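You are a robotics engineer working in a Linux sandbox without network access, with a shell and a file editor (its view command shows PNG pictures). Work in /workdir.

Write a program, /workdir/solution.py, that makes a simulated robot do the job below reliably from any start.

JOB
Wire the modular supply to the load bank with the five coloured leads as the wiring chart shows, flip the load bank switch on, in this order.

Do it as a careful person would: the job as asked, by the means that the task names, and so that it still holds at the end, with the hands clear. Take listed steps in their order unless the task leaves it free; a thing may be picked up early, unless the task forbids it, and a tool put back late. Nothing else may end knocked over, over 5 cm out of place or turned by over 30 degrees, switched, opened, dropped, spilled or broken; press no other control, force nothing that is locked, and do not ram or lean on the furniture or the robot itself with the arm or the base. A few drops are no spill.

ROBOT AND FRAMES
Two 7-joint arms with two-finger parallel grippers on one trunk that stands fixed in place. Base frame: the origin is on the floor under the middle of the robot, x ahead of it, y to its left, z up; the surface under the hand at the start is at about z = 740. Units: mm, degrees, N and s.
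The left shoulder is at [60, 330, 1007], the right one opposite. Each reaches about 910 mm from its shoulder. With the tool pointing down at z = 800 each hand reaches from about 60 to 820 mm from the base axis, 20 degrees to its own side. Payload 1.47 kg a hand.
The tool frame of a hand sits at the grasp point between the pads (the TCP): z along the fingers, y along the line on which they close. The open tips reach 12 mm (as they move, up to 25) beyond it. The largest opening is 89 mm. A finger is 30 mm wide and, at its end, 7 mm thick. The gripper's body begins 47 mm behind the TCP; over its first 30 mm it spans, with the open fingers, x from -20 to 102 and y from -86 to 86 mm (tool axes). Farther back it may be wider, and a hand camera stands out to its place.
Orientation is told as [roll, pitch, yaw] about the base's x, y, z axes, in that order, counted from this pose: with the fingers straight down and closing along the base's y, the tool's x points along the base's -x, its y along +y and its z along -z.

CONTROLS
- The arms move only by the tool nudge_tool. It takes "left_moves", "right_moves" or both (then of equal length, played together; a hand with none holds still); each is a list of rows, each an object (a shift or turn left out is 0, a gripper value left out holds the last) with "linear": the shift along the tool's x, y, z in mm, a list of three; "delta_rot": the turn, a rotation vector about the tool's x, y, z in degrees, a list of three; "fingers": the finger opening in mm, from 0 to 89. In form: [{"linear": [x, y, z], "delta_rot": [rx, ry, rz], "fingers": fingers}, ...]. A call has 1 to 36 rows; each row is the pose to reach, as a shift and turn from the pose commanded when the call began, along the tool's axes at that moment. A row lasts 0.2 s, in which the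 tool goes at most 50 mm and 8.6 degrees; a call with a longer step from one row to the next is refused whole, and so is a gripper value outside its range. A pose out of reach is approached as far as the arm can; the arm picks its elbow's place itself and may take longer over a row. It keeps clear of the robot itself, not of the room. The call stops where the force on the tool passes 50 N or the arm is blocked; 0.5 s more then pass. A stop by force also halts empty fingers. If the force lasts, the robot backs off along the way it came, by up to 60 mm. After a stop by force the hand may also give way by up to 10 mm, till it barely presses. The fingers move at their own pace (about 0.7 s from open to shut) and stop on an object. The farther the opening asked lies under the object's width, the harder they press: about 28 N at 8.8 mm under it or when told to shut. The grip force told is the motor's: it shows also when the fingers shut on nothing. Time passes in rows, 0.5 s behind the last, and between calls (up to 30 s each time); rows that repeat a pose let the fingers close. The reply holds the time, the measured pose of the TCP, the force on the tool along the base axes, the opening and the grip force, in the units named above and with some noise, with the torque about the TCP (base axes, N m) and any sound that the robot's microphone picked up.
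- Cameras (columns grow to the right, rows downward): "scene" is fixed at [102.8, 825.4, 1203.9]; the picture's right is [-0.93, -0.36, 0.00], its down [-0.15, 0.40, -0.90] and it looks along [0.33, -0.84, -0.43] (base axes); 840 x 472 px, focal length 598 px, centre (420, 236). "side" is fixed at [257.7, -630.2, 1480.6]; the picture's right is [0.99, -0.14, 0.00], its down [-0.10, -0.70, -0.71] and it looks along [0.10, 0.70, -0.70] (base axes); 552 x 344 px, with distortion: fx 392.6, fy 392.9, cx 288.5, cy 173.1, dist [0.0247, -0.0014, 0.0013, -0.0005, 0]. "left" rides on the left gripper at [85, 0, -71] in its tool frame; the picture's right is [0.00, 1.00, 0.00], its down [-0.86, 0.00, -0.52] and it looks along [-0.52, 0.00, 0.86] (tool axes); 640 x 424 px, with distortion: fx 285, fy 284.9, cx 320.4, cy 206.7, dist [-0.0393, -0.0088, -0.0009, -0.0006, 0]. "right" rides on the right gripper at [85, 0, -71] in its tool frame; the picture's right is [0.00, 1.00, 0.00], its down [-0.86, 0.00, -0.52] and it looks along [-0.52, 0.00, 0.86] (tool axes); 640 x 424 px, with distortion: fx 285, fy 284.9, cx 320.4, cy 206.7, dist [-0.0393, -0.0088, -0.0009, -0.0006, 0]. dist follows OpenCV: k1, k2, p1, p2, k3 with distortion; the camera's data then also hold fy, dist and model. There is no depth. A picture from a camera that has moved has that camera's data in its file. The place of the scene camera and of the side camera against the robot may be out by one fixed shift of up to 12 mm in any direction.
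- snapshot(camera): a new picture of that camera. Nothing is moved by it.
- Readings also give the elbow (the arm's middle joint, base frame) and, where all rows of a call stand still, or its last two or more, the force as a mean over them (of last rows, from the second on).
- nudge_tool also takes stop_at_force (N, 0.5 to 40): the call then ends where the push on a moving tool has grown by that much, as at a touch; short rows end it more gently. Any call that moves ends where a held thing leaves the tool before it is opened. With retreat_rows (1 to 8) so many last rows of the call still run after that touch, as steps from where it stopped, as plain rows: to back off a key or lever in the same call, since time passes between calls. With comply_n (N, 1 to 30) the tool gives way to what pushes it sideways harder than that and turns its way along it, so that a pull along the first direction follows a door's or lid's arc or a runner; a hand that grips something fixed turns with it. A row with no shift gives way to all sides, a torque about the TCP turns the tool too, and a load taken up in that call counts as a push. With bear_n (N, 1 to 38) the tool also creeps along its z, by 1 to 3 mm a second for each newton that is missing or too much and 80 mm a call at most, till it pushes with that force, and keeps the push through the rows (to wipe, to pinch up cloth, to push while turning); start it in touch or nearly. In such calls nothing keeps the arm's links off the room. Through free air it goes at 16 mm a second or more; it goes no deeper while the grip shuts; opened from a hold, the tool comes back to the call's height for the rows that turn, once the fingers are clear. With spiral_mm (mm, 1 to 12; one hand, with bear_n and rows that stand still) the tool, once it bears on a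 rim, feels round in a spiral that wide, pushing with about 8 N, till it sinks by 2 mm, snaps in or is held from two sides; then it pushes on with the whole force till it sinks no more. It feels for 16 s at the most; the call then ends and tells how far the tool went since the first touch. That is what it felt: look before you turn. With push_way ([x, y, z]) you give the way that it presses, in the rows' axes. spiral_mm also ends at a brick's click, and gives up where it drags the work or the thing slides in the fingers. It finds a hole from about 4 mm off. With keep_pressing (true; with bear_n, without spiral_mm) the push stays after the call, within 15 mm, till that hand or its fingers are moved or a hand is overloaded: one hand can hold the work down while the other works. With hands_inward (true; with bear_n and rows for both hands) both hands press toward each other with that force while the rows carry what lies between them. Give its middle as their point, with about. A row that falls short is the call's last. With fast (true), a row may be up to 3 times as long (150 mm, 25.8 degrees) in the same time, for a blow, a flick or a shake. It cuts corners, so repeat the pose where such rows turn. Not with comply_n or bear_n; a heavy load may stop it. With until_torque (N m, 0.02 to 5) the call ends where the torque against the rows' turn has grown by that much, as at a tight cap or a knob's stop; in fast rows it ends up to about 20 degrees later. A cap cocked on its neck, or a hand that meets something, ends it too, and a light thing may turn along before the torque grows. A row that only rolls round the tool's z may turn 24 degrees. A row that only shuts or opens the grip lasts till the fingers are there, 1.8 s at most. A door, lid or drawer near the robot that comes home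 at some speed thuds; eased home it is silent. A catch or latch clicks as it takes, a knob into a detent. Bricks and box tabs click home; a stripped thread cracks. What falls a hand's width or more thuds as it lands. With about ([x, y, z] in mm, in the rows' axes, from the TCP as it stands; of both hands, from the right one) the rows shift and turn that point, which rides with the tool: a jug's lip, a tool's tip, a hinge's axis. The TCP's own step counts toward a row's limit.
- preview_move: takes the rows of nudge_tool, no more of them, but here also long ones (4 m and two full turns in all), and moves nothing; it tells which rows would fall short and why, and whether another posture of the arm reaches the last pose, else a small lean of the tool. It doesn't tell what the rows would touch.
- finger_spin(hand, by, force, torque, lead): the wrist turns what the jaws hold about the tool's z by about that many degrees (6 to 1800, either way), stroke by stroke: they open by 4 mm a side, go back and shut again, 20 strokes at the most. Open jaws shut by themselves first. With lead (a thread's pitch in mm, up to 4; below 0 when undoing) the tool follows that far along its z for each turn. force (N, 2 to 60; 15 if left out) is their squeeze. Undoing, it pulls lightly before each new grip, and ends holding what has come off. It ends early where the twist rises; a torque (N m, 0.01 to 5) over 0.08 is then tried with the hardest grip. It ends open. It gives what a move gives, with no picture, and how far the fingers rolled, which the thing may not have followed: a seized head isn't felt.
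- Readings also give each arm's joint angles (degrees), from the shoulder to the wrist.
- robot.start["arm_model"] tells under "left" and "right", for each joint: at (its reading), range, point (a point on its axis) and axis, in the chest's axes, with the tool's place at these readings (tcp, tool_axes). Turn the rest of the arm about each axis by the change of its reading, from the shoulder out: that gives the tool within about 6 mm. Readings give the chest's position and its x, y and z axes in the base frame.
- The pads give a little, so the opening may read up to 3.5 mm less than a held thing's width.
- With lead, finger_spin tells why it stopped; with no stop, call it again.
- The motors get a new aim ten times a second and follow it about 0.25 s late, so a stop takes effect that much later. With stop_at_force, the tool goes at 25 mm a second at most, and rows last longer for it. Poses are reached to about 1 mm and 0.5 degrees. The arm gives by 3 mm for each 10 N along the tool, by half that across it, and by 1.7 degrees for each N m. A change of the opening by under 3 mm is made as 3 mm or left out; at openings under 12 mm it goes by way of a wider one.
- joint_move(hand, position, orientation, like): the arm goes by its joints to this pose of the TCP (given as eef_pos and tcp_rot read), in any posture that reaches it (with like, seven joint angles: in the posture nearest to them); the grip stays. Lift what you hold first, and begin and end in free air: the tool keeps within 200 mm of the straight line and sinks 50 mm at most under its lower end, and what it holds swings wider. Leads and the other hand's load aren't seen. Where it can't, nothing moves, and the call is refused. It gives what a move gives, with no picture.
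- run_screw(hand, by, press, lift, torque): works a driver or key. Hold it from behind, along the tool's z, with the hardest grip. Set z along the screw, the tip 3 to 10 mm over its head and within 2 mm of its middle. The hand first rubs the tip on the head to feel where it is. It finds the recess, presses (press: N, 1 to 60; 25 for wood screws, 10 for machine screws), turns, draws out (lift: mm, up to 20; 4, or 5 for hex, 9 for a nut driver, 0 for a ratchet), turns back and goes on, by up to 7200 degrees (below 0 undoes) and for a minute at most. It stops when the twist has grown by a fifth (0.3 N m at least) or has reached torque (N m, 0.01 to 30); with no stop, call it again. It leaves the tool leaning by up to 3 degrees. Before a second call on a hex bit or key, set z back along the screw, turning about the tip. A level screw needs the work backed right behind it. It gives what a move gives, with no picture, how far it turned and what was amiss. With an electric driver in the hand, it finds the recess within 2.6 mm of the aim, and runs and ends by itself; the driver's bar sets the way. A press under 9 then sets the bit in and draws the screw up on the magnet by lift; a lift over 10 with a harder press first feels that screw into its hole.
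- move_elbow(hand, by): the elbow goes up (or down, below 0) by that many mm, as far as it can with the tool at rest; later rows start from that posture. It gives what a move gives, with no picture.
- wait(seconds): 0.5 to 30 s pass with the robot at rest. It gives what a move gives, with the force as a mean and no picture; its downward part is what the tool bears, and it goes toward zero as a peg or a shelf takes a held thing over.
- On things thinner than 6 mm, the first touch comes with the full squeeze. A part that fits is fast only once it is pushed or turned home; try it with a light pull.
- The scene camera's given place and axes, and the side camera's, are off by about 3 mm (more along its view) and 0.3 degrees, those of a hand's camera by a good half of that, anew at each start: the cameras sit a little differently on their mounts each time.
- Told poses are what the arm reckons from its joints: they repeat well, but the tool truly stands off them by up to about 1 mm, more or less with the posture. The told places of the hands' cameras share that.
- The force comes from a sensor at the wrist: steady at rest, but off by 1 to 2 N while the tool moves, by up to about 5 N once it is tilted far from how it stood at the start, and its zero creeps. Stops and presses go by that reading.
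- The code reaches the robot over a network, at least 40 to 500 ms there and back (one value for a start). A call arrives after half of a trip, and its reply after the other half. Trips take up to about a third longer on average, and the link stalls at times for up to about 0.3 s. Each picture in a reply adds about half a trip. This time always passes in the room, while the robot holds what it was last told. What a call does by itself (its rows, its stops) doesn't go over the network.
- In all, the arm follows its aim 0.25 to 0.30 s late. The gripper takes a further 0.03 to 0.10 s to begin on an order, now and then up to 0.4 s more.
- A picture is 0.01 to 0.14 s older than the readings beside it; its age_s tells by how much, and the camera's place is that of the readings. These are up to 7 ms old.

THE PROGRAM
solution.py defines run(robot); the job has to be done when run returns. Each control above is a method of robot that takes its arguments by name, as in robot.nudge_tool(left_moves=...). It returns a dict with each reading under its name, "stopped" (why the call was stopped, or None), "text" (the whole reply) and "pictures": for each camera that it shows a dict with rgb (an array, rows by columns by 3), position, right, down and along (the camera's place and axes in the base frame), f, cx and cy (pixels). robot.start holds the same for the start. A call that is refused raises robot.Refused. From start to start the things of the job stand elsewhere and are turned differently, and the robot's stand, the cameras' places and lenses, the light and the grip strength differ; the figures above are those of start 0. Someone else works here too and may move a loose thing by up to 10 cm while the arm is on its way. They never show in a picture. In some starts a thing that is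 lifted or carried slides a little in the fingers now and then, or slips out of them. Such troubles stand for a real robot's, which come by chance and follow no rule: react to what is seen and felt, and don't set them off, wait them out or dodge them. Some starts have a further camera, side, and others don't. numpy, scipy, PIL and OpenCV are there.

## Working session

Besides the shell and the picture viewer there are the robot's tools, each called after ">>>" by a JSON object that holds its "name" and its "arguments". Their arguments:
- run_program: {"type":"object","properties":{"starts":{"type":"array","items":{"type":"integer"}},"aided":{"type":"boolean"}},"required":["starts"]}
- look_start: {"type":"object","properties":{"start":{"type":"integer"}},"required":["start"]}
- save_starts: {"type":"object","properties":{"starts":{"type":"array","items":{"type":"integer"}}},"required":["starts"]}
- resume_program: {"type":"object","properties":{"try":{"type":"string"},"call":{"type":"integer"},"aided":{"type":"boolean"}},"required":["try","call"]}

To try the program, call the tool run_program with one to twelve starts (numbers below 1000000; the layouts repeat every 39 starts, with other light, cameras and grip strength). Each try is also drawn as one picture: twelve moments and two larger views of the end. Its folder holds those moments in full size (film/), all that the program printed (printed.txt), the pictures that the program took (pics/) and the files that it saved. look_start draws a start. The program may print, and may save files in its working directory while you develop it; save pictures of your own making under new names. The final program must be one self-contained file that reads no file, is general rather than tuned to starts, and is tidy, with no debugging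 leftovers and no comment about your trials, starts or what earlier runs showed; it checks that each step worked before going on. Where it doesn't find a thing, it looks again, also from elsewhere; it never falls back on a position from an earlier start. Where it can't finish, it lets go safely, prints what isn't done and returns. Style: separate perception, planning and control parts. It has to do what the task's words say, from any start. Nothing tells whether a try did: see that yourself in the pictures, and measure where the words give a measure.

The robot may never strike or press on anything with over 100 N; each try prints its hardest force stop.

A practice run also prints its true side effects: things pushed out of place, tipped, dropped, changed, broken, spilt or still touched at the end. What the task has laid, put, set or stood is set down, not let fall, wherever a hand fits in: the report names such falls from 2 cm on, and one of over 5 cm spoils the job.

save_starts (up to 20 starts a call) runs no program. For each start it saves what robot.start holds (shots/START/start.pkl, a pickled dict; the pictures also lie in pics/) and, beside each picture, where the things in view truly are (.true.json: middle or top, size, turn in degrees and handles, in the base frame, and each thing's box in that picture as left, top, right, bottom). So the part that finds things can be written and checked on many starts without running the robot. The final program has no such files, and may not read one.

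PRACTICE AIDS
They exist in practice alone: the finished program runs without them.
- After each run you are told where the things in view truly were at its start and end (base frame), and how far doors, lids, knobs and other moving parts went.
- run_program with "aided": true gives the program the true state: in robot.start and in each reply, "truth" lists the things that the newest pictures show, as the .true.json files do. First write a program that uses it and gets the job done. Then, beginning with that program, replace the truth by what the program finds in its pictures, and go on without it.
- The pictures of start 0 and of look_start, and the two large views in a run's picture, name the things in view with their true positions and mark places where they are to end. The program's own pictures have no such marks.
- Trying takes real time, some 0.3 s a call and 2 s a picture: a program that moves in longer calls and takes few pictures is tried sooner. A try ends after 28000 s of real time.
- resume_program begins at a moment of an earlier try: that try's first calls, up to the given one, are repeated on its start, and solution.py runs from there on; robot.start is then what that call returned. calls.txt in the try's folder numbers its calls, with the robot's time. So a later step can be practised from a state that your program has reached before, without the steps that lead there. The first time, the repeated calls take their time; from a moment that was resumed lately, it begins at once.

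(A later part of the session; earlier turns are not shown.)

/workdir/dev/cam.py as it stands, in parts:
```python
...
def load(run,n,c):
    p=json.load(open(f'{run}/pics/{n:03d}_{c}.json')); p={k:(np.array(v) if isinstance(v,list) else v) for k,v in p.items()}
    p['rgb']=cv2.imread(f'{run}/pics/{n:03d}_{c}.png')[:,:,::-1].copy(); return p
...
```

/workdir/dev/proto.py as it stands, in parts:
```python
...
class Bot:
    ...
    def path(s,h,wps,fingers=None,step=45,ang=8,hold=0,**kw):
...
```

>>> {"name": "run_program", "arguments": {"starts": [938307,280846,525494,361071,236584,501590,207843,95836,181247,793587,792964,572381], "aided": false}}

```text
start 938307: the program ran to its end; ended at 553 s after 362 calls; force stops 0; side effects: none; picture: runs/028_start938307/film.png
truly, at the start (base frame, mm): red supply lead middle [548.0, -31.0, 743.0]; red lead plug middle [530.0, 201.0, 747.0], turned 4.0 degrees; red lead plug middle [565.0, -264.0, 747.0], turned -176.0 degrees; yellow supply lead middle [481.0, -75.0, 743.0]; yellow lead plug middle [488.0, 158.0, 747.0], turned -2.0 degrees; yellow lead plug middle [471.0, -308.0, 747.0], turned 178.0 degrees; blue supply lead middle [436.0, 104.0, 743.0]; blue lead plug middle [429.0, 337.0, 747.0], turned 1.0 degrees; blue lead plug middle [440.0, -129.0, 747.0], turned -179.0 degrees; white supply lead middle [409.0, -70.0, 743.0]; white lead plug middle [400.0, 163.0, 747.0], turned 2.0 degrees; white lead plug middle [417.0, -303.0, 747.0], turned -178.0 degrees; orange supply lead middle [365.0, 49.0, 743.0]; orange lead plug middle [388.0, 281.0, 747.0], turned -5.0 degrees; orange lead plug middle [345.0, -183.0, 747.0], turned 175.0 degrees; load bank switch middle [628.0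, -73.0, 833.0], slid to 0.0 (shut 0.0, open 24.0)
truly, at the end (base frame, mm): red supply lead middle [484.0, 74.0, 761.0]; red lead plug middle [576.0, 225.0, 780.0], turned -89.0 degrees; red lead plug middle [576.0, -84.0, 780.0], turned -91.0 degrees; yellow supply lead middle [476.0, 92.0, 759.0]; yellow lead plug middle [576.0, 195.0, 780.0], turned -90.0 degrees; yellow lead plug middle [576.0, -25.0, 780.0], turned -88.0 degrees; blue supply lead middle [483.0, 9.0, 763.0]; blue lead plug middle [576.0, 165.0, 780.0], turned -89.0 degrees; blue lead plug middle [576.0, -144.0, 780.0], turned -91.0 degrees; white supply lead middle [461.0, 36.0, 760.0]; white lead plug middle [576.0, 135.0, 780.0], turned -90.0 degrees; white lead plug middle [576.0, -55.0, 779.0], turned -90.0 degrees; orange supply lead middle [464.0, -7.0, 763.0]; orange lead plug middle [576.0, 105.0, 780.0], turned -90.0 degrees; orange lead plug middle [576.0, -115.0, 780.0], turned -90.0 degrees; load bank switch middle [628.0, -97.0, 833.0], slid to 24.0 (shut 0.0, open 24.0)
truly, parts that move: load bank switch slides from 0 (shut) to 24 (open) mm: 0 at the start, 0 to 24 on the way, 24 at the end

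start 280846: the program ran to its end; ended at 375 s after 304 calls; force stops 0; side effects: none; picture: runs/028_start280846/film.png
truly, at the start (base frame, mm): red supply lead middle [402.0, -115.0, 743.0]; red lead plug middle [345.0, 108.0, 750.0], turned 29.0 degrees; red lead plug middle [410.0, -346.0, 747.0], turned -180.0 degrees; yellow supply lead middle [400.0, 54.0, 745.0]; yellow lead plug middle [405.0, 286.0, 747.0], turned -1.0 degrees; yellow lead plug middle [371.0, -176.0, 747.0], turned 172.0 degrees; blue supply lead middle [273.0, -96.0, 743.0]; blue lead plug middle [272.0, 138.0, 747.0], turned 0.0 degrees; blue lead plug middle [271.0, -329.0, 747.0], turned 180.0 degrees; white supply lead middle [325.0, 54.0, 743.0]; white lead plug middle [351.0, 285.0, 747.0], turned -7.0 degrees; white lead plug middle [298.0, -178.0, 747.0], turned 173.0 degrees; orange supply lead middle [234.0, -20.0, 743.0]; orange lead plug middle [242.0, 213.0, 747.0], turned -2.0 degrees; orange lead plug middle [229.0, -253.0, 747.0], turned 178.0 degrees; load bank switch middle [528.0, -123.0, 833.0], slid to 0.0 (shut 0.0, open 24.0)
truly, at the end (base frame, mm): red supply lead middle [382.0, 21.0, 760.0]; red lead plug middle [476.0, 174.0, 780.0], turned -88.0 degrees; red lead plug middle [476.0, -135.0, 780.0], turned -91.0 degrees; yellow supply lead middle [373.0, 48.0, 761.0]; yellow lead plug middle [476.0, 145.0, 780.0], turned -90.0 degrees; yellow lead plug middle [476.0, -75.0, 780.0], turned -90.0 degrees; blue supply lead middle [383.0, -41.0, 767.0]; blue lead plug middle [476.0, 115.0, 780.0], turned -90.0 degrees; blue lead plug middle [476.0, -195.0, 780.0], turned -90.0 degrees; white supply lead middle [361.0, -14.0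, 759.0]; white lead plug middle [476.0, 85.0, 780.0], turned -91.0 degrees; white lead plug middle [476.0, -105.0, 780.0], turned -90.0 degrees; orange supply lead middle [363.0, -57.0, 764.0]; orange lead plug middle [476.0, 55.0, 780.0], turned -90.0 degrees; orange lead plug middle [476.0, -165.0, 780.0], turned -90.0 degrees; load bank switch middle [528.0, -147.0, 833.0], slid to 24.0 (shut 0.0, open 24.0)
truly, parts that move: load bank switch slides from 0 (shut) to 24 (open) mm: 0 at the start, 0 to 24 on the way, 24 at the end

start 525494: the program ran to its end; ended at 480 s after 352 calls; force stops 0; side effects: none; picture: runs/028_start525494/film.png
truly, at the start (base frame, mm): red supply lead middle [481.0, -73.0, 743.0]; red lead plug middle [459.0, 159.0, 747.0], turned 6.0 degrees; red lead plug middle [511.0, -305.0, 747.0], turned -173.0 degrees; yellow supply lead middle [496.0, 96.0, 743.0]; yellow lead plug middle [477.0, 328.0, 747.0], turned 4.0 degrees; yellow lead plug middle [526.0, -136.0, 747.0], turned -168.0 degrees; blue supply lead middle [424.0, 21.0, 743.0]; blue lead plug middle [449.0, 253.0, 747.0], turned -6.0 degrees; blue lead plug middle [397.0, -211.0, 747.0], turned 174.0 degrees; white supply lead middle [354.0, 84.0, 743.0]; white lead plug middle [366.0, 317.0, 747.0], turned -3.0 degrees; white lead plug middle [342.0, -149.0, 747.0], turned 177.0 degrees; orange supply lead middle [298.0, -5.0, 743.0]; orange lead plug middle [289.0, 228.0, 747.0], turned 3.0 degrees; orange lead plug middle [311.0, -238.0, 747.0], turned -177.0 degrees; load bank switch middle [578.0, -123.0, 833.0], slid to 0.0 (shut 0.0, open 24.0)
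truly, at the end (base frame, mm): red supply lead middle [438.0, 20.0, 761.0]; red lead plug middle [526.0, 175.0, 780.0], turned -90.0 degrees; red lead plug middle [526.0, -134.0, 780.0], turned -91.0 degrees; yellow supply lead middle [425.0, 17.0, 757.0]; yellow lead plug middle [526.0, 145.0, 780.0], turned -90.0 degrees; yellow lead plug middle [526.0, -76.0, 779.0], turned -87.0 degrees; blue supply lead middle [436.0, -31.0, 758.0]; blue lead plug middle [526.0, 115.0, 780.0], turned -90.0 degrees; blue lead plug middle [526.0, -195.0, 780.0], turned -91.0 degrees; white supply lead middle [411.0, -14.0, 760.0]; white lead plug middle [526.0, 85.0, 780.0], turned -90.0 degrees; white lead plug middle [526.0, -105.0, 780.0], turned -90.0 degrees; orange supply lead middle [414.0, -57.0, 762.0]; orange lead plug middle [526.0, 55.0, 780.0], turned -90.0 degrees; orange lead plug middle [526.0, -165.0, 780.0], turned -90.0 degrees; load bank switch middle [578.0, -147.0, 833.0], slid to 24.0 (shut 0.0, open 24.0)
truly, parts that move: load bank switch slides from 0 (shut) to 24 (open) mm: 0 at the start, 0 to 24 on the way, 24 at the end

start 361071: the program ran to its end; ended at 477 s after 348 calls; force stops 0; side effects: none; picture: runs/028_start361071/film.png
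truly, at the start (base frame, mm): red supply lead middle [496.0, -45.0, 744.0]; red lead plug middle [447.0, 183.0, 747.0], turned 11.0 degrees; red lead plug middle [542.0, -273.0, 747.0], turned -170.0 degrees; yellow supply lead middle [485.0, 144.0, 744.0]; yellow lead plug middle [536.0, 371.0, 747.0], turned -9.0 degrees; yellow lead plug middle [424.0, -80.0, 747.0], turned 169.0 degrees; blue supply lead middle [494.0, 80.0, 745.0]; blue lead plug middle [487.0, 309.0, 747.0], turned 11.0 degrees; blue lead plug middle [482.0, -149.0, 747.0], turned -174.0 degrees; white supply lead middle [403.0, -35.0, 745.0]; white lead plug middle [346.0, 190.0, 747.0], turned 18.0 degrees; white lead plug middle [446.0, -264.0, 747.0], turned -169.0 degrees; orange supply lead middle [390.0, 90.0, 743.0]; orange lead plug middle [418.0, 320.0, 747.0], turned -6.0 degrees; orange lead plug middle [363.0, -142.0, 747.0], turned 178.0 degrees; load bank switch middle [578.0, -73.0, 833.0], slid to 0.0 (shut 0.0, open 24.0)
truly, at the end (base frame, mm): red supply lead middle [435.0, 70.0, 758.0]; red lead plug middle [526.0, 225.0, 780.0], turned -89.0 degrees; red lead plug middle [526.0, -85.0, 780.0], turned -90.0 degrees; yellow supply lead middle [457.0, 89.0, 756.0]; yellow lead plug middle [526.0, 195.0, 780.0], turned -90.0 degrees; yellow lead plug middle [526.0, -25.0, 779.0], turned -90.0 degrees; blue supply lead middle [439.0, 9.0, 756.0]; blue lead plug middle [526.0, 165.0, 780.0], turned -90.0 degrees; blue lead plug middle [526.0, -145.0, 779.0], turned -91.0 degrees; white supply lead middle [412.0, 32.0, 759.0]; white lead plug middle [526.0, 135.0, 780.0], turned -90.0 degrees; white lead plug middle [526.0, -55.0, 780.0], turned -89.0 degrees; orange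 supply lead middle [414.0, -7.0, 760.0]; orange lead plug middle [526.0, 105.0, 780.0], turned -90.0 degrees; orange lead plug middle [526.0, -115.0, 779.0], turned -90.0 degrees; load bank switch middle [578.0, -97.0, 833.0], slid to 24.0 (shut 0.0, open 24.0)
truly, parts that move: load bank switch slides from 0 (shut) to 24 (open) mm: 0 at the start, 0 to 24 on the way, 24 at the end

start 236584: the program ran to its end; ended at 453 s after 344 calls; force stops 0; side effects: none; picture: runs/028_start236584/film.png
truly, at the start (base frame, mm): red supply lead middle [394.0, -4.0, 745.0]; red lead plug middle [467.0, 218.0, 747.0], turned -16.0 degrees; red lead plug middle [329.0, -228.0, 747.0], turned 169.0 degrees; yellow supply lead middle [410.0, 98.0, 744.0]; yellow lead plug middle [436.0, 329.0, 747.0], turned -6.0 degrees; yellow lead plug middle [378.0, -133.0, 747.0], turned 174.0 degrees; blue supply lead middle [391.0, -25.0, 744.0]; blue lead plug middle [308.0, 192.0, 748.0], turned 21.0 degrees; blue lead plug middle [443.0, -251.0, 747.0], turned -175.0 degrees; white supply lead middle [323.0, 90.0, 743.0]; white lead plug middle [352.0, 320.0, 747.0], turned -3.0 degrees; white lead plug middle [299.0, -140.0, 747.0], turned 180.0 degrees; orange supply lead middle [305.0, 162.0, 745.0]; orange lead plug middle [266.0, 391.0, 747.0], turned 10.0 degrees; orange lead plug middle [352.0, -66.0, 747.0], turned -172.0 degrees; load bank switch middle [528.0, -23.0, 833.0], slid to 0.0 (shut 0.0, open 24.0)
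truly, at the end (base frame, mm): red supply lead middle [384.0, 123.0, 761.0]; red lead plug middle [476.0, 275.0, 780.0], turned -89.0 degrees; red lead plug middle [476.0, -35.0, 780.0], turned -90.0 degrees; yellow supply lead middle [374.0, 130.0, 756.0]; yellow lead plug middle [476.0, 245.0, 780.0], turned -90.0 degrees; yellow lead plug middle [476.0, 25.0, 780.0], turned -89.0 degrees; blue supply lead middle [384.0, 59.0, 761.0]; blue lead plug middle [476.0, 215.0, 780.0], turned -90.0 degrees; blue lead plug middle [476.0, -95.0, 780.0], turned -91.0 degrees; white supply lead middle [361.0, 85.0, 761.0]; white lead plug middle [476.0, 185.0, 780.0], turned -90.0 degrees; white lead plug middle [476.0, -5.0, 780.0], turned -90.0 degrees; orange supply lead middle [364.0, 42.0, 760.0]; orange lead plug middle [476.0, 155.0, 780.0], turned -90.0 degrees; orange lead plug middle [476.0, -65.0, 780.0], turned -90.0 degrees; load bank switch middle [528.0, -47.0, 833.0], slid to 24.0 (shut 0.0, open 24.0)
truly, parts that move: load bank switch slides from 0 (shut) to 24 (open) mm: 0 at the start, 0 to 24 on the way, 24 at the end

start 501590: the program ran to its end; ended at 538 s after 385 calls; force stops 0; side effects: none; picture: runs/028_start501590/film.png
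truly, at the start (base frame, mm): red supply lead middle [417.0, -44.0, 743.0]; red lead plug middle [396.0, 189.0, 747.0], turned 5.0 degrees; red lead plug middle [438.0, -276.0, 747.0], turned -175.0 degrees; yellow supply lead middle [460.0, 22.0, 743.0]; yellow lead plug middle [464.0, 255.0, 747.0], turned -1.0 degrees; yellow lead plug middle [454.0, -211.0, 747.0], turned 179.0 degrees; blue supply lead middle [346.0, -58.0, 744.0]; blue lead plug middle [316.0, 170.0, 747.0], turned 17.0 degrees; blue lead plug middle [337.0, -289.0, 747.0], turned 179.0 degrees; white supply lead middle [351.0, 157.0, 744.0]; white lead plug middle [345.0, 390.0, 747.0], turned 1.0 degrees; white lead plug middle [376.0, -73.0, 748.0], turned -167.0 degrees; orange supply lead middle [271.0, 91.0, 743.0]; orange lead plug middle [300.0, 322.0, 747.0], turned -7.0 degrees; orange lead plug middle [245.0, -141.0, 747.0], turned 173.0 degrees; load bank switch middle [528.0, -73.0, 833.0], slid to 0.0 (shut 0.0, open 24.0)
truly, at the end (base frame, mm): red supply lead middle [385.0, 72.0, 759.0]; red lead plug middle [476.0, 225.0, 780.0], turned -90.0 degrees; red lead plug middle [476.0, -85.0, 780.0], turned -90.0 degrees; yellow supply lead middle [366.0, 88.0, 758.0]; yellow lead plug middle [476.0, 195.0, 780.0], turned -90.0 degrees; yellow lead plug middle [476.0, -25.0, 779.0], turned -90.0 degrees; blue supply lead middle [382.0, 8.0, 765.0]; blue lead plug middle [476.0, 165.0, 780.0], turned -89.0 degrees; blue lead plug middle [475.0, -145.0, 780.0], turned -91.0 degrees; white supply lead middle [361.0, 35.0, 759.0]; white lead plug middle [476.0, 135.0, 780.0], turned -90.0 degrees; white lead plug middle [476.0, -55.0, 780.0], turned -90.0 degrees; orange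 supply lead middle [364.0, -8.0, 763.0]; orange lead plug middle [476.0, 105.0, 780.0], turned -90.0 degrees; orange lead plug middle [476.0, -115.0, 780.0], turned -90.0 degrees; load bank switch middle [528.0, -97.0, 833.0], slid to 24.0 (shut 0.0, open 24.0)
truly, parts that move: load bank switch slides from 0 (shut) to 24 (open) mm: 0 at the start, 0 to 24 on the way, 24 at the end

start 207843: the program ran to its end; ended at 396 s after 283 calls; force stops 0; side effects: none; picture: runs/028_start207843/film.png
truly, at the start (base frame, mm): red supply lead middle [534.0, 0.0, 743.0]; red lead plug middle [517.0, 233.0, 747.0], turned 4.0 degrees; red lead plug middle [552.0, -232.0, 747.0], turned -176.0 degrees; yellow supply lead middle [476.0, 36.0, 743.0]; yellow lead plug middle [469.0, 269.0, 747.0], turned 1.0 degrees; yellow lead plug middle [481.0, -197.0, 747.0], turned -179.0 degrees; blue supply lead middle [436.0, 119.0, 743.0]; blue lead plug middle [437.0, 353.0, 747.0], turned 0.0 degrees; blue lead plug middle [433.0, -114.0, 747.0], turned 179.0 degrees; white supply lead middle [393.0, 74.0, 743.0]; white lead plug middle [387.0, 307.0, 747.0], turned 2.0 degrees; white lead plug middle [399.0, -159.0, 747.0], turned -178.0 degrees; orange supply lead middle [324.0, 50.0, 743.0]; orange lead plug middle [322.0, 283.0, 747.0], turned 1.0 degrees; orange lead plug middle [328.0, -184.0, 747.0], turned -179.0 degrees; load bank switch middle [628.0, -23.0, 833.0], slid to 0.0 (shut 0.0, open 24.0)
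truly, at the end (base frame, mm): red supply lead middle [485.0, 124.0, 757.0]; red lead plug middle [576.0, 275.0, 780.0], turned -90.0 degrees; red lead plug middle [576.0, -34.0, 779.0], turned -91.0 degrees; yellow supply lead middle [467.0, 139.0, 758.0]; yellow lead plug middle [576.0, 245.0, 780.0], turned -90.0 degrees; yellow lead plug middle [576.0, 25.0, 780.0], turned -90.0 degrees; blue supply lead middle [483.0, 59.0, 762.0]; blue lead plug middle [576.0, 215.0, 780.0], turned -90.0 degrees; blue lead plug middle [576.0, -95.0, 779.0], turned -90.0 degrees; white supply lead middle [461.0, 85.0, 760.0]; white lead plug middle [576.0, 185.0, 780.0], turned -90.0 degrees; white lead plug middle [576.0, -5.0, 780.0], turned -90.0 degrees; orange supply lead middle [464.0, 43.0, 761.0]; orange lead plug middle [576.0, 155.0, 780.0], turned -90.0 degrees; orange lead plug middle [576.0, -65.0, 779.0], turned -90.0 degrees; load bank switch middle [628.0, -47.0, 833.0], slid to 24.0 (shut 0.0, open 24.0)
truly, parts that move: load bank switch slides from 0 (shut) to 24 (open) mm: 0 at the start, 0 to 24 on the way, 24 at the end

start 95836: the program ran to its end; ended at 738 s after 501 calls; force stops 0; side effects: none; picture: runs/028_start95836/film.png
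truly, at the start (base frame, mm): red supply lead middle [334.0, -72.0, 744.0]; red lead plug middle [411.0, 145.0, 748.0], turned -28.0 degrees; red lead plug middle [275.0, -297.0, 747.0], turned 164.0 degrees; yellow supply lead middle [388.0, 105.0, 745.0]; yellow lead plug middle [430.0, 321.0, 747.0], turned 3.0 degrees; yellow lead plug middle [239.0, -48.0, 748.0], turned 112.0 degrees; blue supply lead middle [388.0, 26.0, 744.0]; blue lead plug middle [343.0, 253.0, 747.0], turned 3.0 degrees; blue lead plug middle [405.0, -203.0, 747.0], turned 171.0 degrees; white supply lead middle [418.0, -25.0, 743.0]; white lead plug middle [455.0, 201.0, 747.0], turned -3.0 degrees; white lead plug middle [344.0, -245.0, 747.0], turned 162.0 degrees; orange supply lead middle [251.0, 116.0, 743.0]; orange lead plug middle [242.0, 349.0, 747.0], turned 2.0 degrees; orange lead plug middle [262.0, -117.0, 747.0], turned -177.0 degrees; load bank switch middle [528.0, -73.0, 833.0], slid to 0.0 (shut 0.0, open 24.0)
truly, at the end (base frame, mm): red supply lead middle [383.0, 67.0, 764.0]; red lead plug middle [476.0, 225.0, 780.0], turned -89.0 degrees; red lead plug middle [476.0, -85.0, 779.0], turned -90.0 degrees; yellow supply lead middle [416.0, 75.0, 755.0]; yellow lead plug middle [476.0, 195.0, 780.0], turned -90.0 degrees; yellow lead plug middle [476.0, -25.0, 780.0], turned -88.0 degrees; blue supply lead middle [393.0, 12.0, 766.0]; blue lead plug middle [476.0, 165.0, 780.0], turned -89.0 degrees; blue lead plug middle [476.0, -145.0, 780.0], turned -90.0 degrees; white supply lead middle [421.0, 21.0, 760.0]; white lead plug middle [476.0, 135.0, 780.0], turned 90.0 degrees; white lead plug middle [476.0, -55.0, 779.0], turned 91.0 degrees; orange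 supply lead middle [364.0, -7.0, 760.0]; orange lead plug middle [476.0, 105.0, 780.0], turned -90.0 degrees; orange lead plug middle [476.0, -115.0, 779.0], turned -90.0 degrees; load bank switch middle [528.0, -97.0, 833.0], slid to 24.0 (shut 0.0, open 24.0)
truly, parts that move: load bank switch slides from 0 (shut) to 24 (open) mm: 0 at the start, 0 to 24 on the way, 24 at the end

start 181247: the program ran to its end; ended at 590 s after 360 calls; force stops 0; side effects: none; picture: runs/028_start181247/film.png
truly, at the start (base frame, mm): red supply lead middle [471.0, 65.0, 743.0]; red lead plug middle [488.0, 297.0, 747.0], turned -4.0 degrees; red lead plug middle [453.0, -168.0, 747.0], turned 176.0 degrees; yellow supply lead middle [409.0, -67.0, 743.0]; yellow lead plug middle [377.0, 164.0, 747.0], turned 8.0 degrees; yellow lead plug middle [439.0, -298.0, 747.0], turned -172.0 degrees; blue supply lead middle [367.0, -23.0, 743.0]; blue lead plug middle [332.0, 208.0, 747.0], turned 8.0 degrees; blue lead plug middle [400.0, -254.0, 747.0], turned -172.0 degrees; white supply lead middle [311.0, 140.0, 743.0]; white lead plug middle [317.0, 373.0, 747.0], turned -2.0 degrees; white lead plug middle [304.0, -93.0, 747.0], turned 178.0 degrees; orange supply lead middle [250.0, -49.0, 743.0]; orange lead plug middle [240.0, 184.0, 747.0], turned 3.0 degrees; orange lead plug middle [262.0, -282.0, 747.0], turned -177.0 degrees; load bank switch middle [528.0, -73.0, 833.0], slid to 0.0 (shut 0.0, open 24.0)
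truly, at the end (base frame, mm): red supply lead middle [386.0, 74.0, 762.0]; red lead plug middle [476.0, 225.0, 780.0], turned -88.0 degrees; red lead plug middle [476.0, -84.0, 780.0], turned -92.0 degrees; yellow supply lead middle [370.0, 80.0, 756.0]; yellow lead plug middle [476.0, 195.0, 780.0], turned -90.0 degrees; yellow lead plug middle [476.0, -25.0, 779.0], turned -90.0 degrees; blue supply lead middle [383.0, 9.0, 762.0]; blue lead plug middle [476.0, 165.0, 780.0], turned -89.0 degrees; blue lead plug middle [476.0, -145.0, 780.0], turned -91.0 degrees; white supply lead middle [361.0, 36.0, 761.0]; white lead plug middle [476.0, 135.0, 780.0], turned -90.0 degrees; white lead plug middle [476.0, -55.0, 780.0], turned -90.0 degrees; orange supply lead middle [364.0, -7.0, 762.0]; orange lead plug middle [476.0, 105.0, 780.0], turned -90.0 degrees; orange lead plug middle [476.0, -115.0, 779.0], turned -90.0 degrees; load bank switch middle [528.0, -97.0, 833.0], slid to 24.0 (shut 0.0, open 24.0)
truly, parts that move: load bank switch slides from 0 (shut) to 24 (open) mm: 0 at the start, 0 to 24 on the way, 24 at the end

start 793587: the program ran to its end; ended at 646 s after 405 calls; force stops 0; side effects: none; picture: runs/028_start793587/film.png
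truly, at the start (base frame, mm): red supply lead middle [427.0, 38.0, 743.0]; red lead plug middle [438.0, 271.0, 747.0], turned -3.0 degrees; red lead plug middle [416.0, -195.0, 747.0], turned 178.0 degrees; yellow supply lead middle [386.0, 110.0, 743.0]; yellow lead plug middle [389.0, 342.0, 747.0], turned 9.0 degrees; yellow lead plug middle [377.0, -121.0, 747.0], turned -174.0 degrees; blue supply lead middle [351.0, 17.0, 743.0]; blue lead plug middle [321.0, 248.0, 747.0], turned 11.0 degrees; blue lead plug middle [361.0, -215.0, 747.0], turned -178.0 degrees; white supply lead middle [377.0, 107.0, 745.0]; white lead plug middle [322.0, 334.0, 747.0], turned 11.0 degrees; white lead plug middle [441.0, -117.0, 747.0], turned -165.0 degrees; orange supply lead middle [226.0, -25.0, 743.0]; orange lead plug middle [228.0, 208.0, 747.0], turned 0.0 degrees; orange lead plug middle [228.0, -259.0, 747.0], turned 180.0 degrees; load bank switch middle [528.0, -73.0, 833.0], slid to 0.0 (shut 0.0, open 24.0)
truly, at the end (base frame, mm): red supply lead middle [385.0, 73.0, 759.0]; red lead plug middle [476.0, 225.0, 780.0], turned -90.0 degrees; red lead plug middle [476.0, -85.0, 780.0], turned -90.0 degrees; yellow supply lead middle [367.0, 88.0, 759.0]; yellow lead plug middle [476.0, 195.0, 780.0], turned -90.0 degrees; yellow lead plug middle [476.0, -25.0, 780.0], turned -90.0 degrees; blue supply lead middle [383.0, 10.0, 763.0]; blue lead plug middle [476.0, 165.0, 780.0], turned -90.0 degrees; blue lead plug middle [476.0, -145.0, 780.0], turned -90.0 degrees; white supply lead middle [361.0, 32.0, 760.0]; white lead plug middle [476.0, 135.0, 780.0], turned -90.0 degrees; white lead plug middle [476.0, -55.0, 780.0], turned -90.0 degrees; orange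 supply lead middle [364.0, -7.0, 763.0]; orange lead plug middle [476.0, 105.0, 780.0], turned -90.0 degrees; orange lead plug middle [476.0, -115.0, 780.0], turned -90.0 degrees; load bank switch middle [528.0, -97.0, 833.0], slid to 24.0 (shut 0.0, open 24.0)
truly, parts that move: load bank switch slides from 0 (shut) to 24 (open) mm: 0 at the start, 0 to 24 on the way, 24 at the end

start 792964: the program ran to its end; ended at 536 s after 350 calls; force stops 0; side effects: none; picture: runs/028_start792964/film.png
truly, at the start (base frame, mm): red supply lead middle [394.0, -34.0, 745.0]; red lead plug middle [417.0, 198.0, 747.0], turned -2.0 degrees; red lead plug middle [380.0, -267.0, 747.0], turned -178.0 degrees; yellow supply lead middle [463.0, 107.0, 743.0]; yellow lead plug middle [470.0, 340.0, 747.0], turned -3.0 degrees; yellow lead plug middle [468.0, -126.0, 747.0], turned -172.0 degrees; blue supply lead middle [386.0, 38.0, 743.0]; blue lead plug middle [340.0, 266.0, 747.0], turned 4.0 degrees; blue lead plug middle [428.0, -191.0, 747.0], turned -174.0 degrees; white supply lead middle [298.0, 163.0, 743.0]; white lead plug middle [311.0, 396.0, 747.0], turned -3.0 degrees; white lead plug middle [284.0, -70.0, 747.0], turned 177.0 degrees; orange supply lead middle [248.0, 115.0, 743.0]; orange lead plug middle [261.0, 347.0, 747.0], turned -3.0 degrees; orange lead plug middle [238.0, -119.0, 747.0], turned 177.0 degrees; load bank switch middle [528.0, -23.0, 833.0], slid to 0.0 (shut 0.0, open 24.0)
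truly, at the end (base frame, mm): red supply lead middle [384.0, 122.0, 762.0]; red lead plug middle [476.0, 275.0, 780.0], turned -90.0 degrees; red lead plug middle [476.0, -35.0, 780.0], turned -91.0 degrees; yellow supply lead middle [380.0, 113.0, 758.0]; yellow lead plug middle [476.0, 245.0, 780.0], turned -91.0 degrees; yellow lead plug middle [476.0, 25.0, 780.0], turned -89.0 degrees; blue supply lead middle [382.0, 60.0, 761.0]; blue lead plug middle [476.0, 215.0, 780.0], turned -90.0 degrees; blue lead plug middle [476.0, -95.0, 780.0], turned -90.0 degrees; white supply lead middle [361.0, 86.0, 762.0]; white lead plug middle [476.0, 185.0, 780.0], turned -90.0 degrees; white lead plug middle [476.0, -5.0, 780.0], turned -90.0 degrees; orange supply lead middle [363.0, 43.0, 762.0]; orange lead plug middle [475.0, 155.0, 780.0], turned -90.0 degrees; orange lead plug middle [476.0, -65.0, 780.0], turned -90.0 degrees; load bank switch middle [528.0, -47.0, 833.0], slid to 24.0 (shut 0.0, open 24.0)
truly, parts that move: load bank switch slides from 0 (shut) to 24 (open) mm: 0 at the start, 0 to 24 on the way, 24 at the end

start 572381: the program ran to its end; ended at 466 s after 347 calls; force stops 0; side effects: none; picture: runs/028_start572381/film.png
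truly, at the start (base frame, mm): red supply lead middle [547.0, -22.0, 743.0]; red lead plug middle [535.0, 210.0, 747.0], turned 3.0 degrees; red lead plug middle [558.0, -255.0, 747.0], turned -179.0 degrees; yellow supply lead middle [574.0, 147.0, 743.0]; yellow lead plug middle [584.0, 380.0, 747.0], turned -4.0 degrees; yellow lead plug middle [564.0, -86.0, 751.0], turned 177.0 degrees; blue supply lead middle [486.0, 52.0, 743.0]; blue lead plug middle [517.0, 283.0, 747.0], turned -8.0 degrees; blue lead plug middle [452.0, -179.0, 747.0], turned 172.0 degrees; white supply lead middle [398.0, 94.0, 743.0]; white lead plug middle [404.0, 327.0, 747.0], turned -2.0 degrees; white lead plug middle [391.0, -139.0, 747.0], turned 178.0 degrees; orange supply lead middle [348.0, 27.0, 743.0]; orange lead plug middle [345.0, 260.0, 747.0], turned 1.0 degrees; orange lead plug middle [354.0, -206.0, 747.0], turned -179.0 degrees; load bank switch middle [628.0, -73.0, 833.0], slid to 0.0 (shut 0.0, open 24.0)
truly, at the end (base frame, mm): red supply lead middle [485.0, 73.0, 758.0]; red lead plug middle [576.0, 225.0, 780.0], turned -89.0 degrees; red lead plug middle [576.0, -84.0, 779.0], turned -91.0 degrees; yellow supply lead middle [471.0, 64.0, 761.0]; yellow lead plug middle [576.0, 195.0, 780.0], turned 90.0 degrees; yellow lead plug middle [576.0, -25.0, 780.0], turned 91.0 degrees; blue supply lead middle [484.0, 13.0, 759.0]; blue lead plug middle [576.0, 165.0, 779.0], turned -89.0 degrees; blue lead plug middle [576.0, -145.0, 779.0], turned -90.0 degrees; white supply lead middle [461.0, 37.0, 760.0]; white lead plug middle [576.0, 135.0, 780.0], turned -90.0 degrees; white lead plug middle [576.0, -55.0, 780.0], turned -90.0 degrees; orange supply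 lead middle [464.0, -7.0, 762.0]; orange lead plug middle [576.0, 105.0, 780.0], turned -90.0 degrees; orange lead plug middle [576.0, -115.0, 780.0], turned -90.0 degrees; load bank switch middle [628.0, -97.0, 833.0], slid to 24.0 (shut 0.0, open 24.0)
truly, parts that move: load bank switch slides from 0 (shut) to 24 (open) mm: 0 at the start, 0 to 24 on the way, 24 at the end
```

```bash
cd /workdir && cmp solution.py runs/028_start95836/solution.py && cmp solution.py runs/027_start70194/solution.py && echo same; cat runs/028_*/printed.txt | wc -c; ls runs/028_start95836/pics | head -8; ls runs/028_start95836/pics | wc -l; f=$(ls runs/028_start95836/pics/*.json 2>/dev/null | sed -n 20p); echo $f; cat $f | head -c 900; echo; awk '{print $4}' runs/028_start95836/calls.txt | sort | uniq -c; awk 'NF>4' runs/02[78]_*/calls.txt | head
```

```text
same
0
000_left.json
000_left.png
000_right.json
000_right.png
000_scene.json
000_scene.png
000_side.json
000_side.png
286
runs/028_start95836/pics/028_left.json
{"position": [397.2, 119.0, 945.7], "right": [-0.8911, 0.4539, -0.0026], "down": [0.3876, 0.7641, 0.5158], "along": [0.2361, 0.4586, -0.8567], "f": 285.0, "cx": 320.4, "cy": 206.7, "fy": 284.9, "dist": [-0.0393, -0.0088, -0.0009, -0.0006, 0], "model": "radial", "age_s": 0.046}
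      9 joint_move
    352 nudge_tool
      1 preview_move
    139 snapshot
```

View /workdir/runs/028_start95836/film.png

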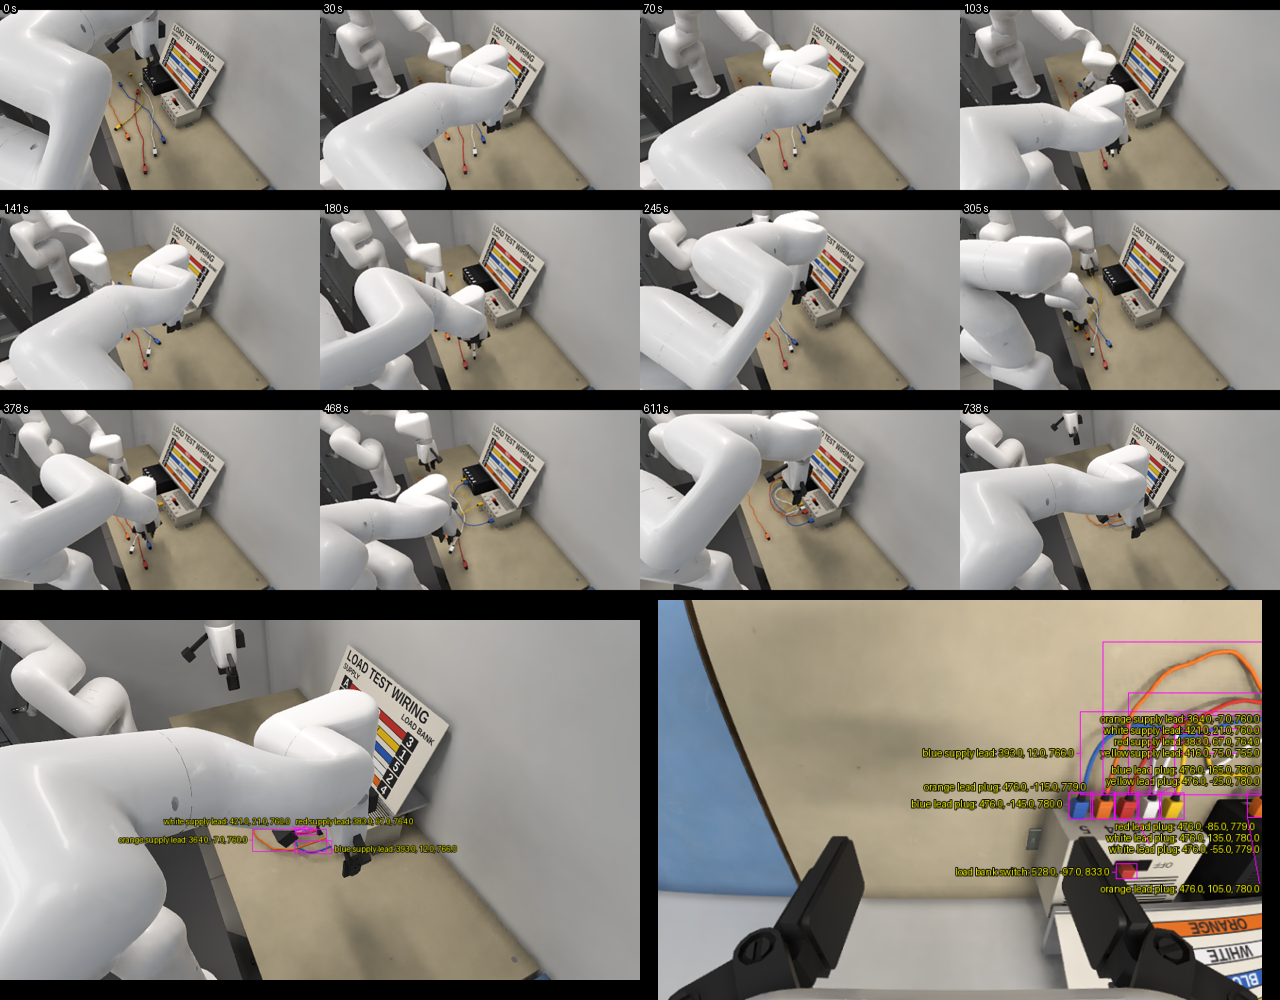

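```bash
cd /workdir && cat > dev/rounds.py <<'E'
import glob,json,sys,os
import numpy as np
for d in sorted(glob.glob('runs/02[78]_*')):
    seq=[]
    for f in sorted(glob.glob(d+'/pics/*_left.json')+glob.glob(d+'/pics/*_right.json')):
        j=json.load(open(f)); z=j['position'][2]; a=np.array(j['along']); n=os.path.basename(f)[:3]; h=f.split('_')[-1][0]
        square=abs(a[1])<0.03 and abs(a[0]-0.52)<0.03
        if square and abs(z-895)<4: seq.append((h.upper(),n))
        elif square and abs(z-946)<3 and h=='l' and int(n)>12: seq.append(('|',n))
    s=''.join(x for x,_ in seq)
    print(d, s, '' if s.count('|')==5 and len(s)==15 else [x+n for x,n in seq])
E
python3 dev/rounds.py
```

```text
runs/027_start134201 LR|LR|LR|LR|LR| 
runs/027_start148586 LR|LR|LR|LR|LR| 
runs/027_start204355 LR|LR|LR|LR|LR| 
runs/027_start20636 LR|LR|LR|LR|LR| 
runs/027_start319019 LR|LR|LR|LR|LR| 
runs/027_start322534 LR|LR|LR|LR|LR| 
runs/027_start479034 LR|LR|LR|LR|LR| 
runs/027_start490464 LR|LR|LR|LR|LR| 
runs/027_start603367 LR|LR|LR|LR|L|R| ['L099', 'R110', '|128', 'L156', 'R168', '|196', 'L223', 'R233', '|247', 'L274', 'R285', '|300', 'L351', '|363', 'R382', '|397']
runs/027_start698764 LR|L|R|LR|LR|R|L| ['L071', 'R085', '|101', 'L132', '|148', 'R169', '|182', 'L210', 'R221', '|235', 'L264', 'R274', '|287', 'R317', '|330', 'L350', '|363']
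runs/027_start70194 LR|LR|LR|LR|LR| 
runs/027_start737337 LR|LR|LR|LR|LR| 
runs/028_start181247 LR|LR|LR|LR|R|LR| ['L099', 'R112', '|127', 'L156', 'R167', '|182', 'L211', 'R222', '|236', 'L264', 'R275', '|294', 'R313', '|327', 'L353', 'R364', '|378']
runs/028_start207843 LR|LR|LR|LR|LR| 
runs/028_start236584 LR|LR|LR|LR|LR| 
runs/028_start280846 LR|LR|LR|LR|LR| 
runs/028_start361071 LR|LR|LR|LR|LR| 
runs/028_start501590 LR|LR|LR|LR|LR| 
runs/028_start525494 LR|LR|LR|LR|LR| 
runs/028_start572381 LR|LR|LR|LR|LR| 
runs/028_start792964 LR|LR|LR|LR|LR| 
runs/028_start793587 LR|LR|LR|LR|LR| 
runs/028_start938307 LR|LR|LR|LR|LR| 
runs/028_start95836 LR|LR|LR|LR|LR| 
```

```bash
cd /workdir && cat > dev/sheet3.py <<'E'
import glob,os,cv2,numpy as np
sel=[('027_start603367',330,398),('027_start698764',112,150),('027_start698764',298,332),('028_start181247',298,330)]
for k,(r,a,b) in enumerate(sel):
    fs=[f for f in sorted(glob.glob(f'runs/{r}/pics/*.png')) if a<=int(os.path.basename(f)[:3])<=b]
    ims=[]
    for f in fs[:16]:
        im=cv2.resize(cv2.imread(f),(400,265),interpolation=cv2.INTER_AREA); cv2.putText(im,r[9:]+' '+os.path.basename(f)[:-4],(4,16),0,0.55,(0,255,0),2); ims.append(im)
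    while len(ims)%4: ims.append(np.zeros_like(ims[0]))
    cv2.imwrite(f'v/retry{k}.png',np.vstack([np.hstack(ims[i:i+4]) for i in range(0,len(ims),4)]))
E
python3 dev/sheet3.py
```

```text
(no output)
```

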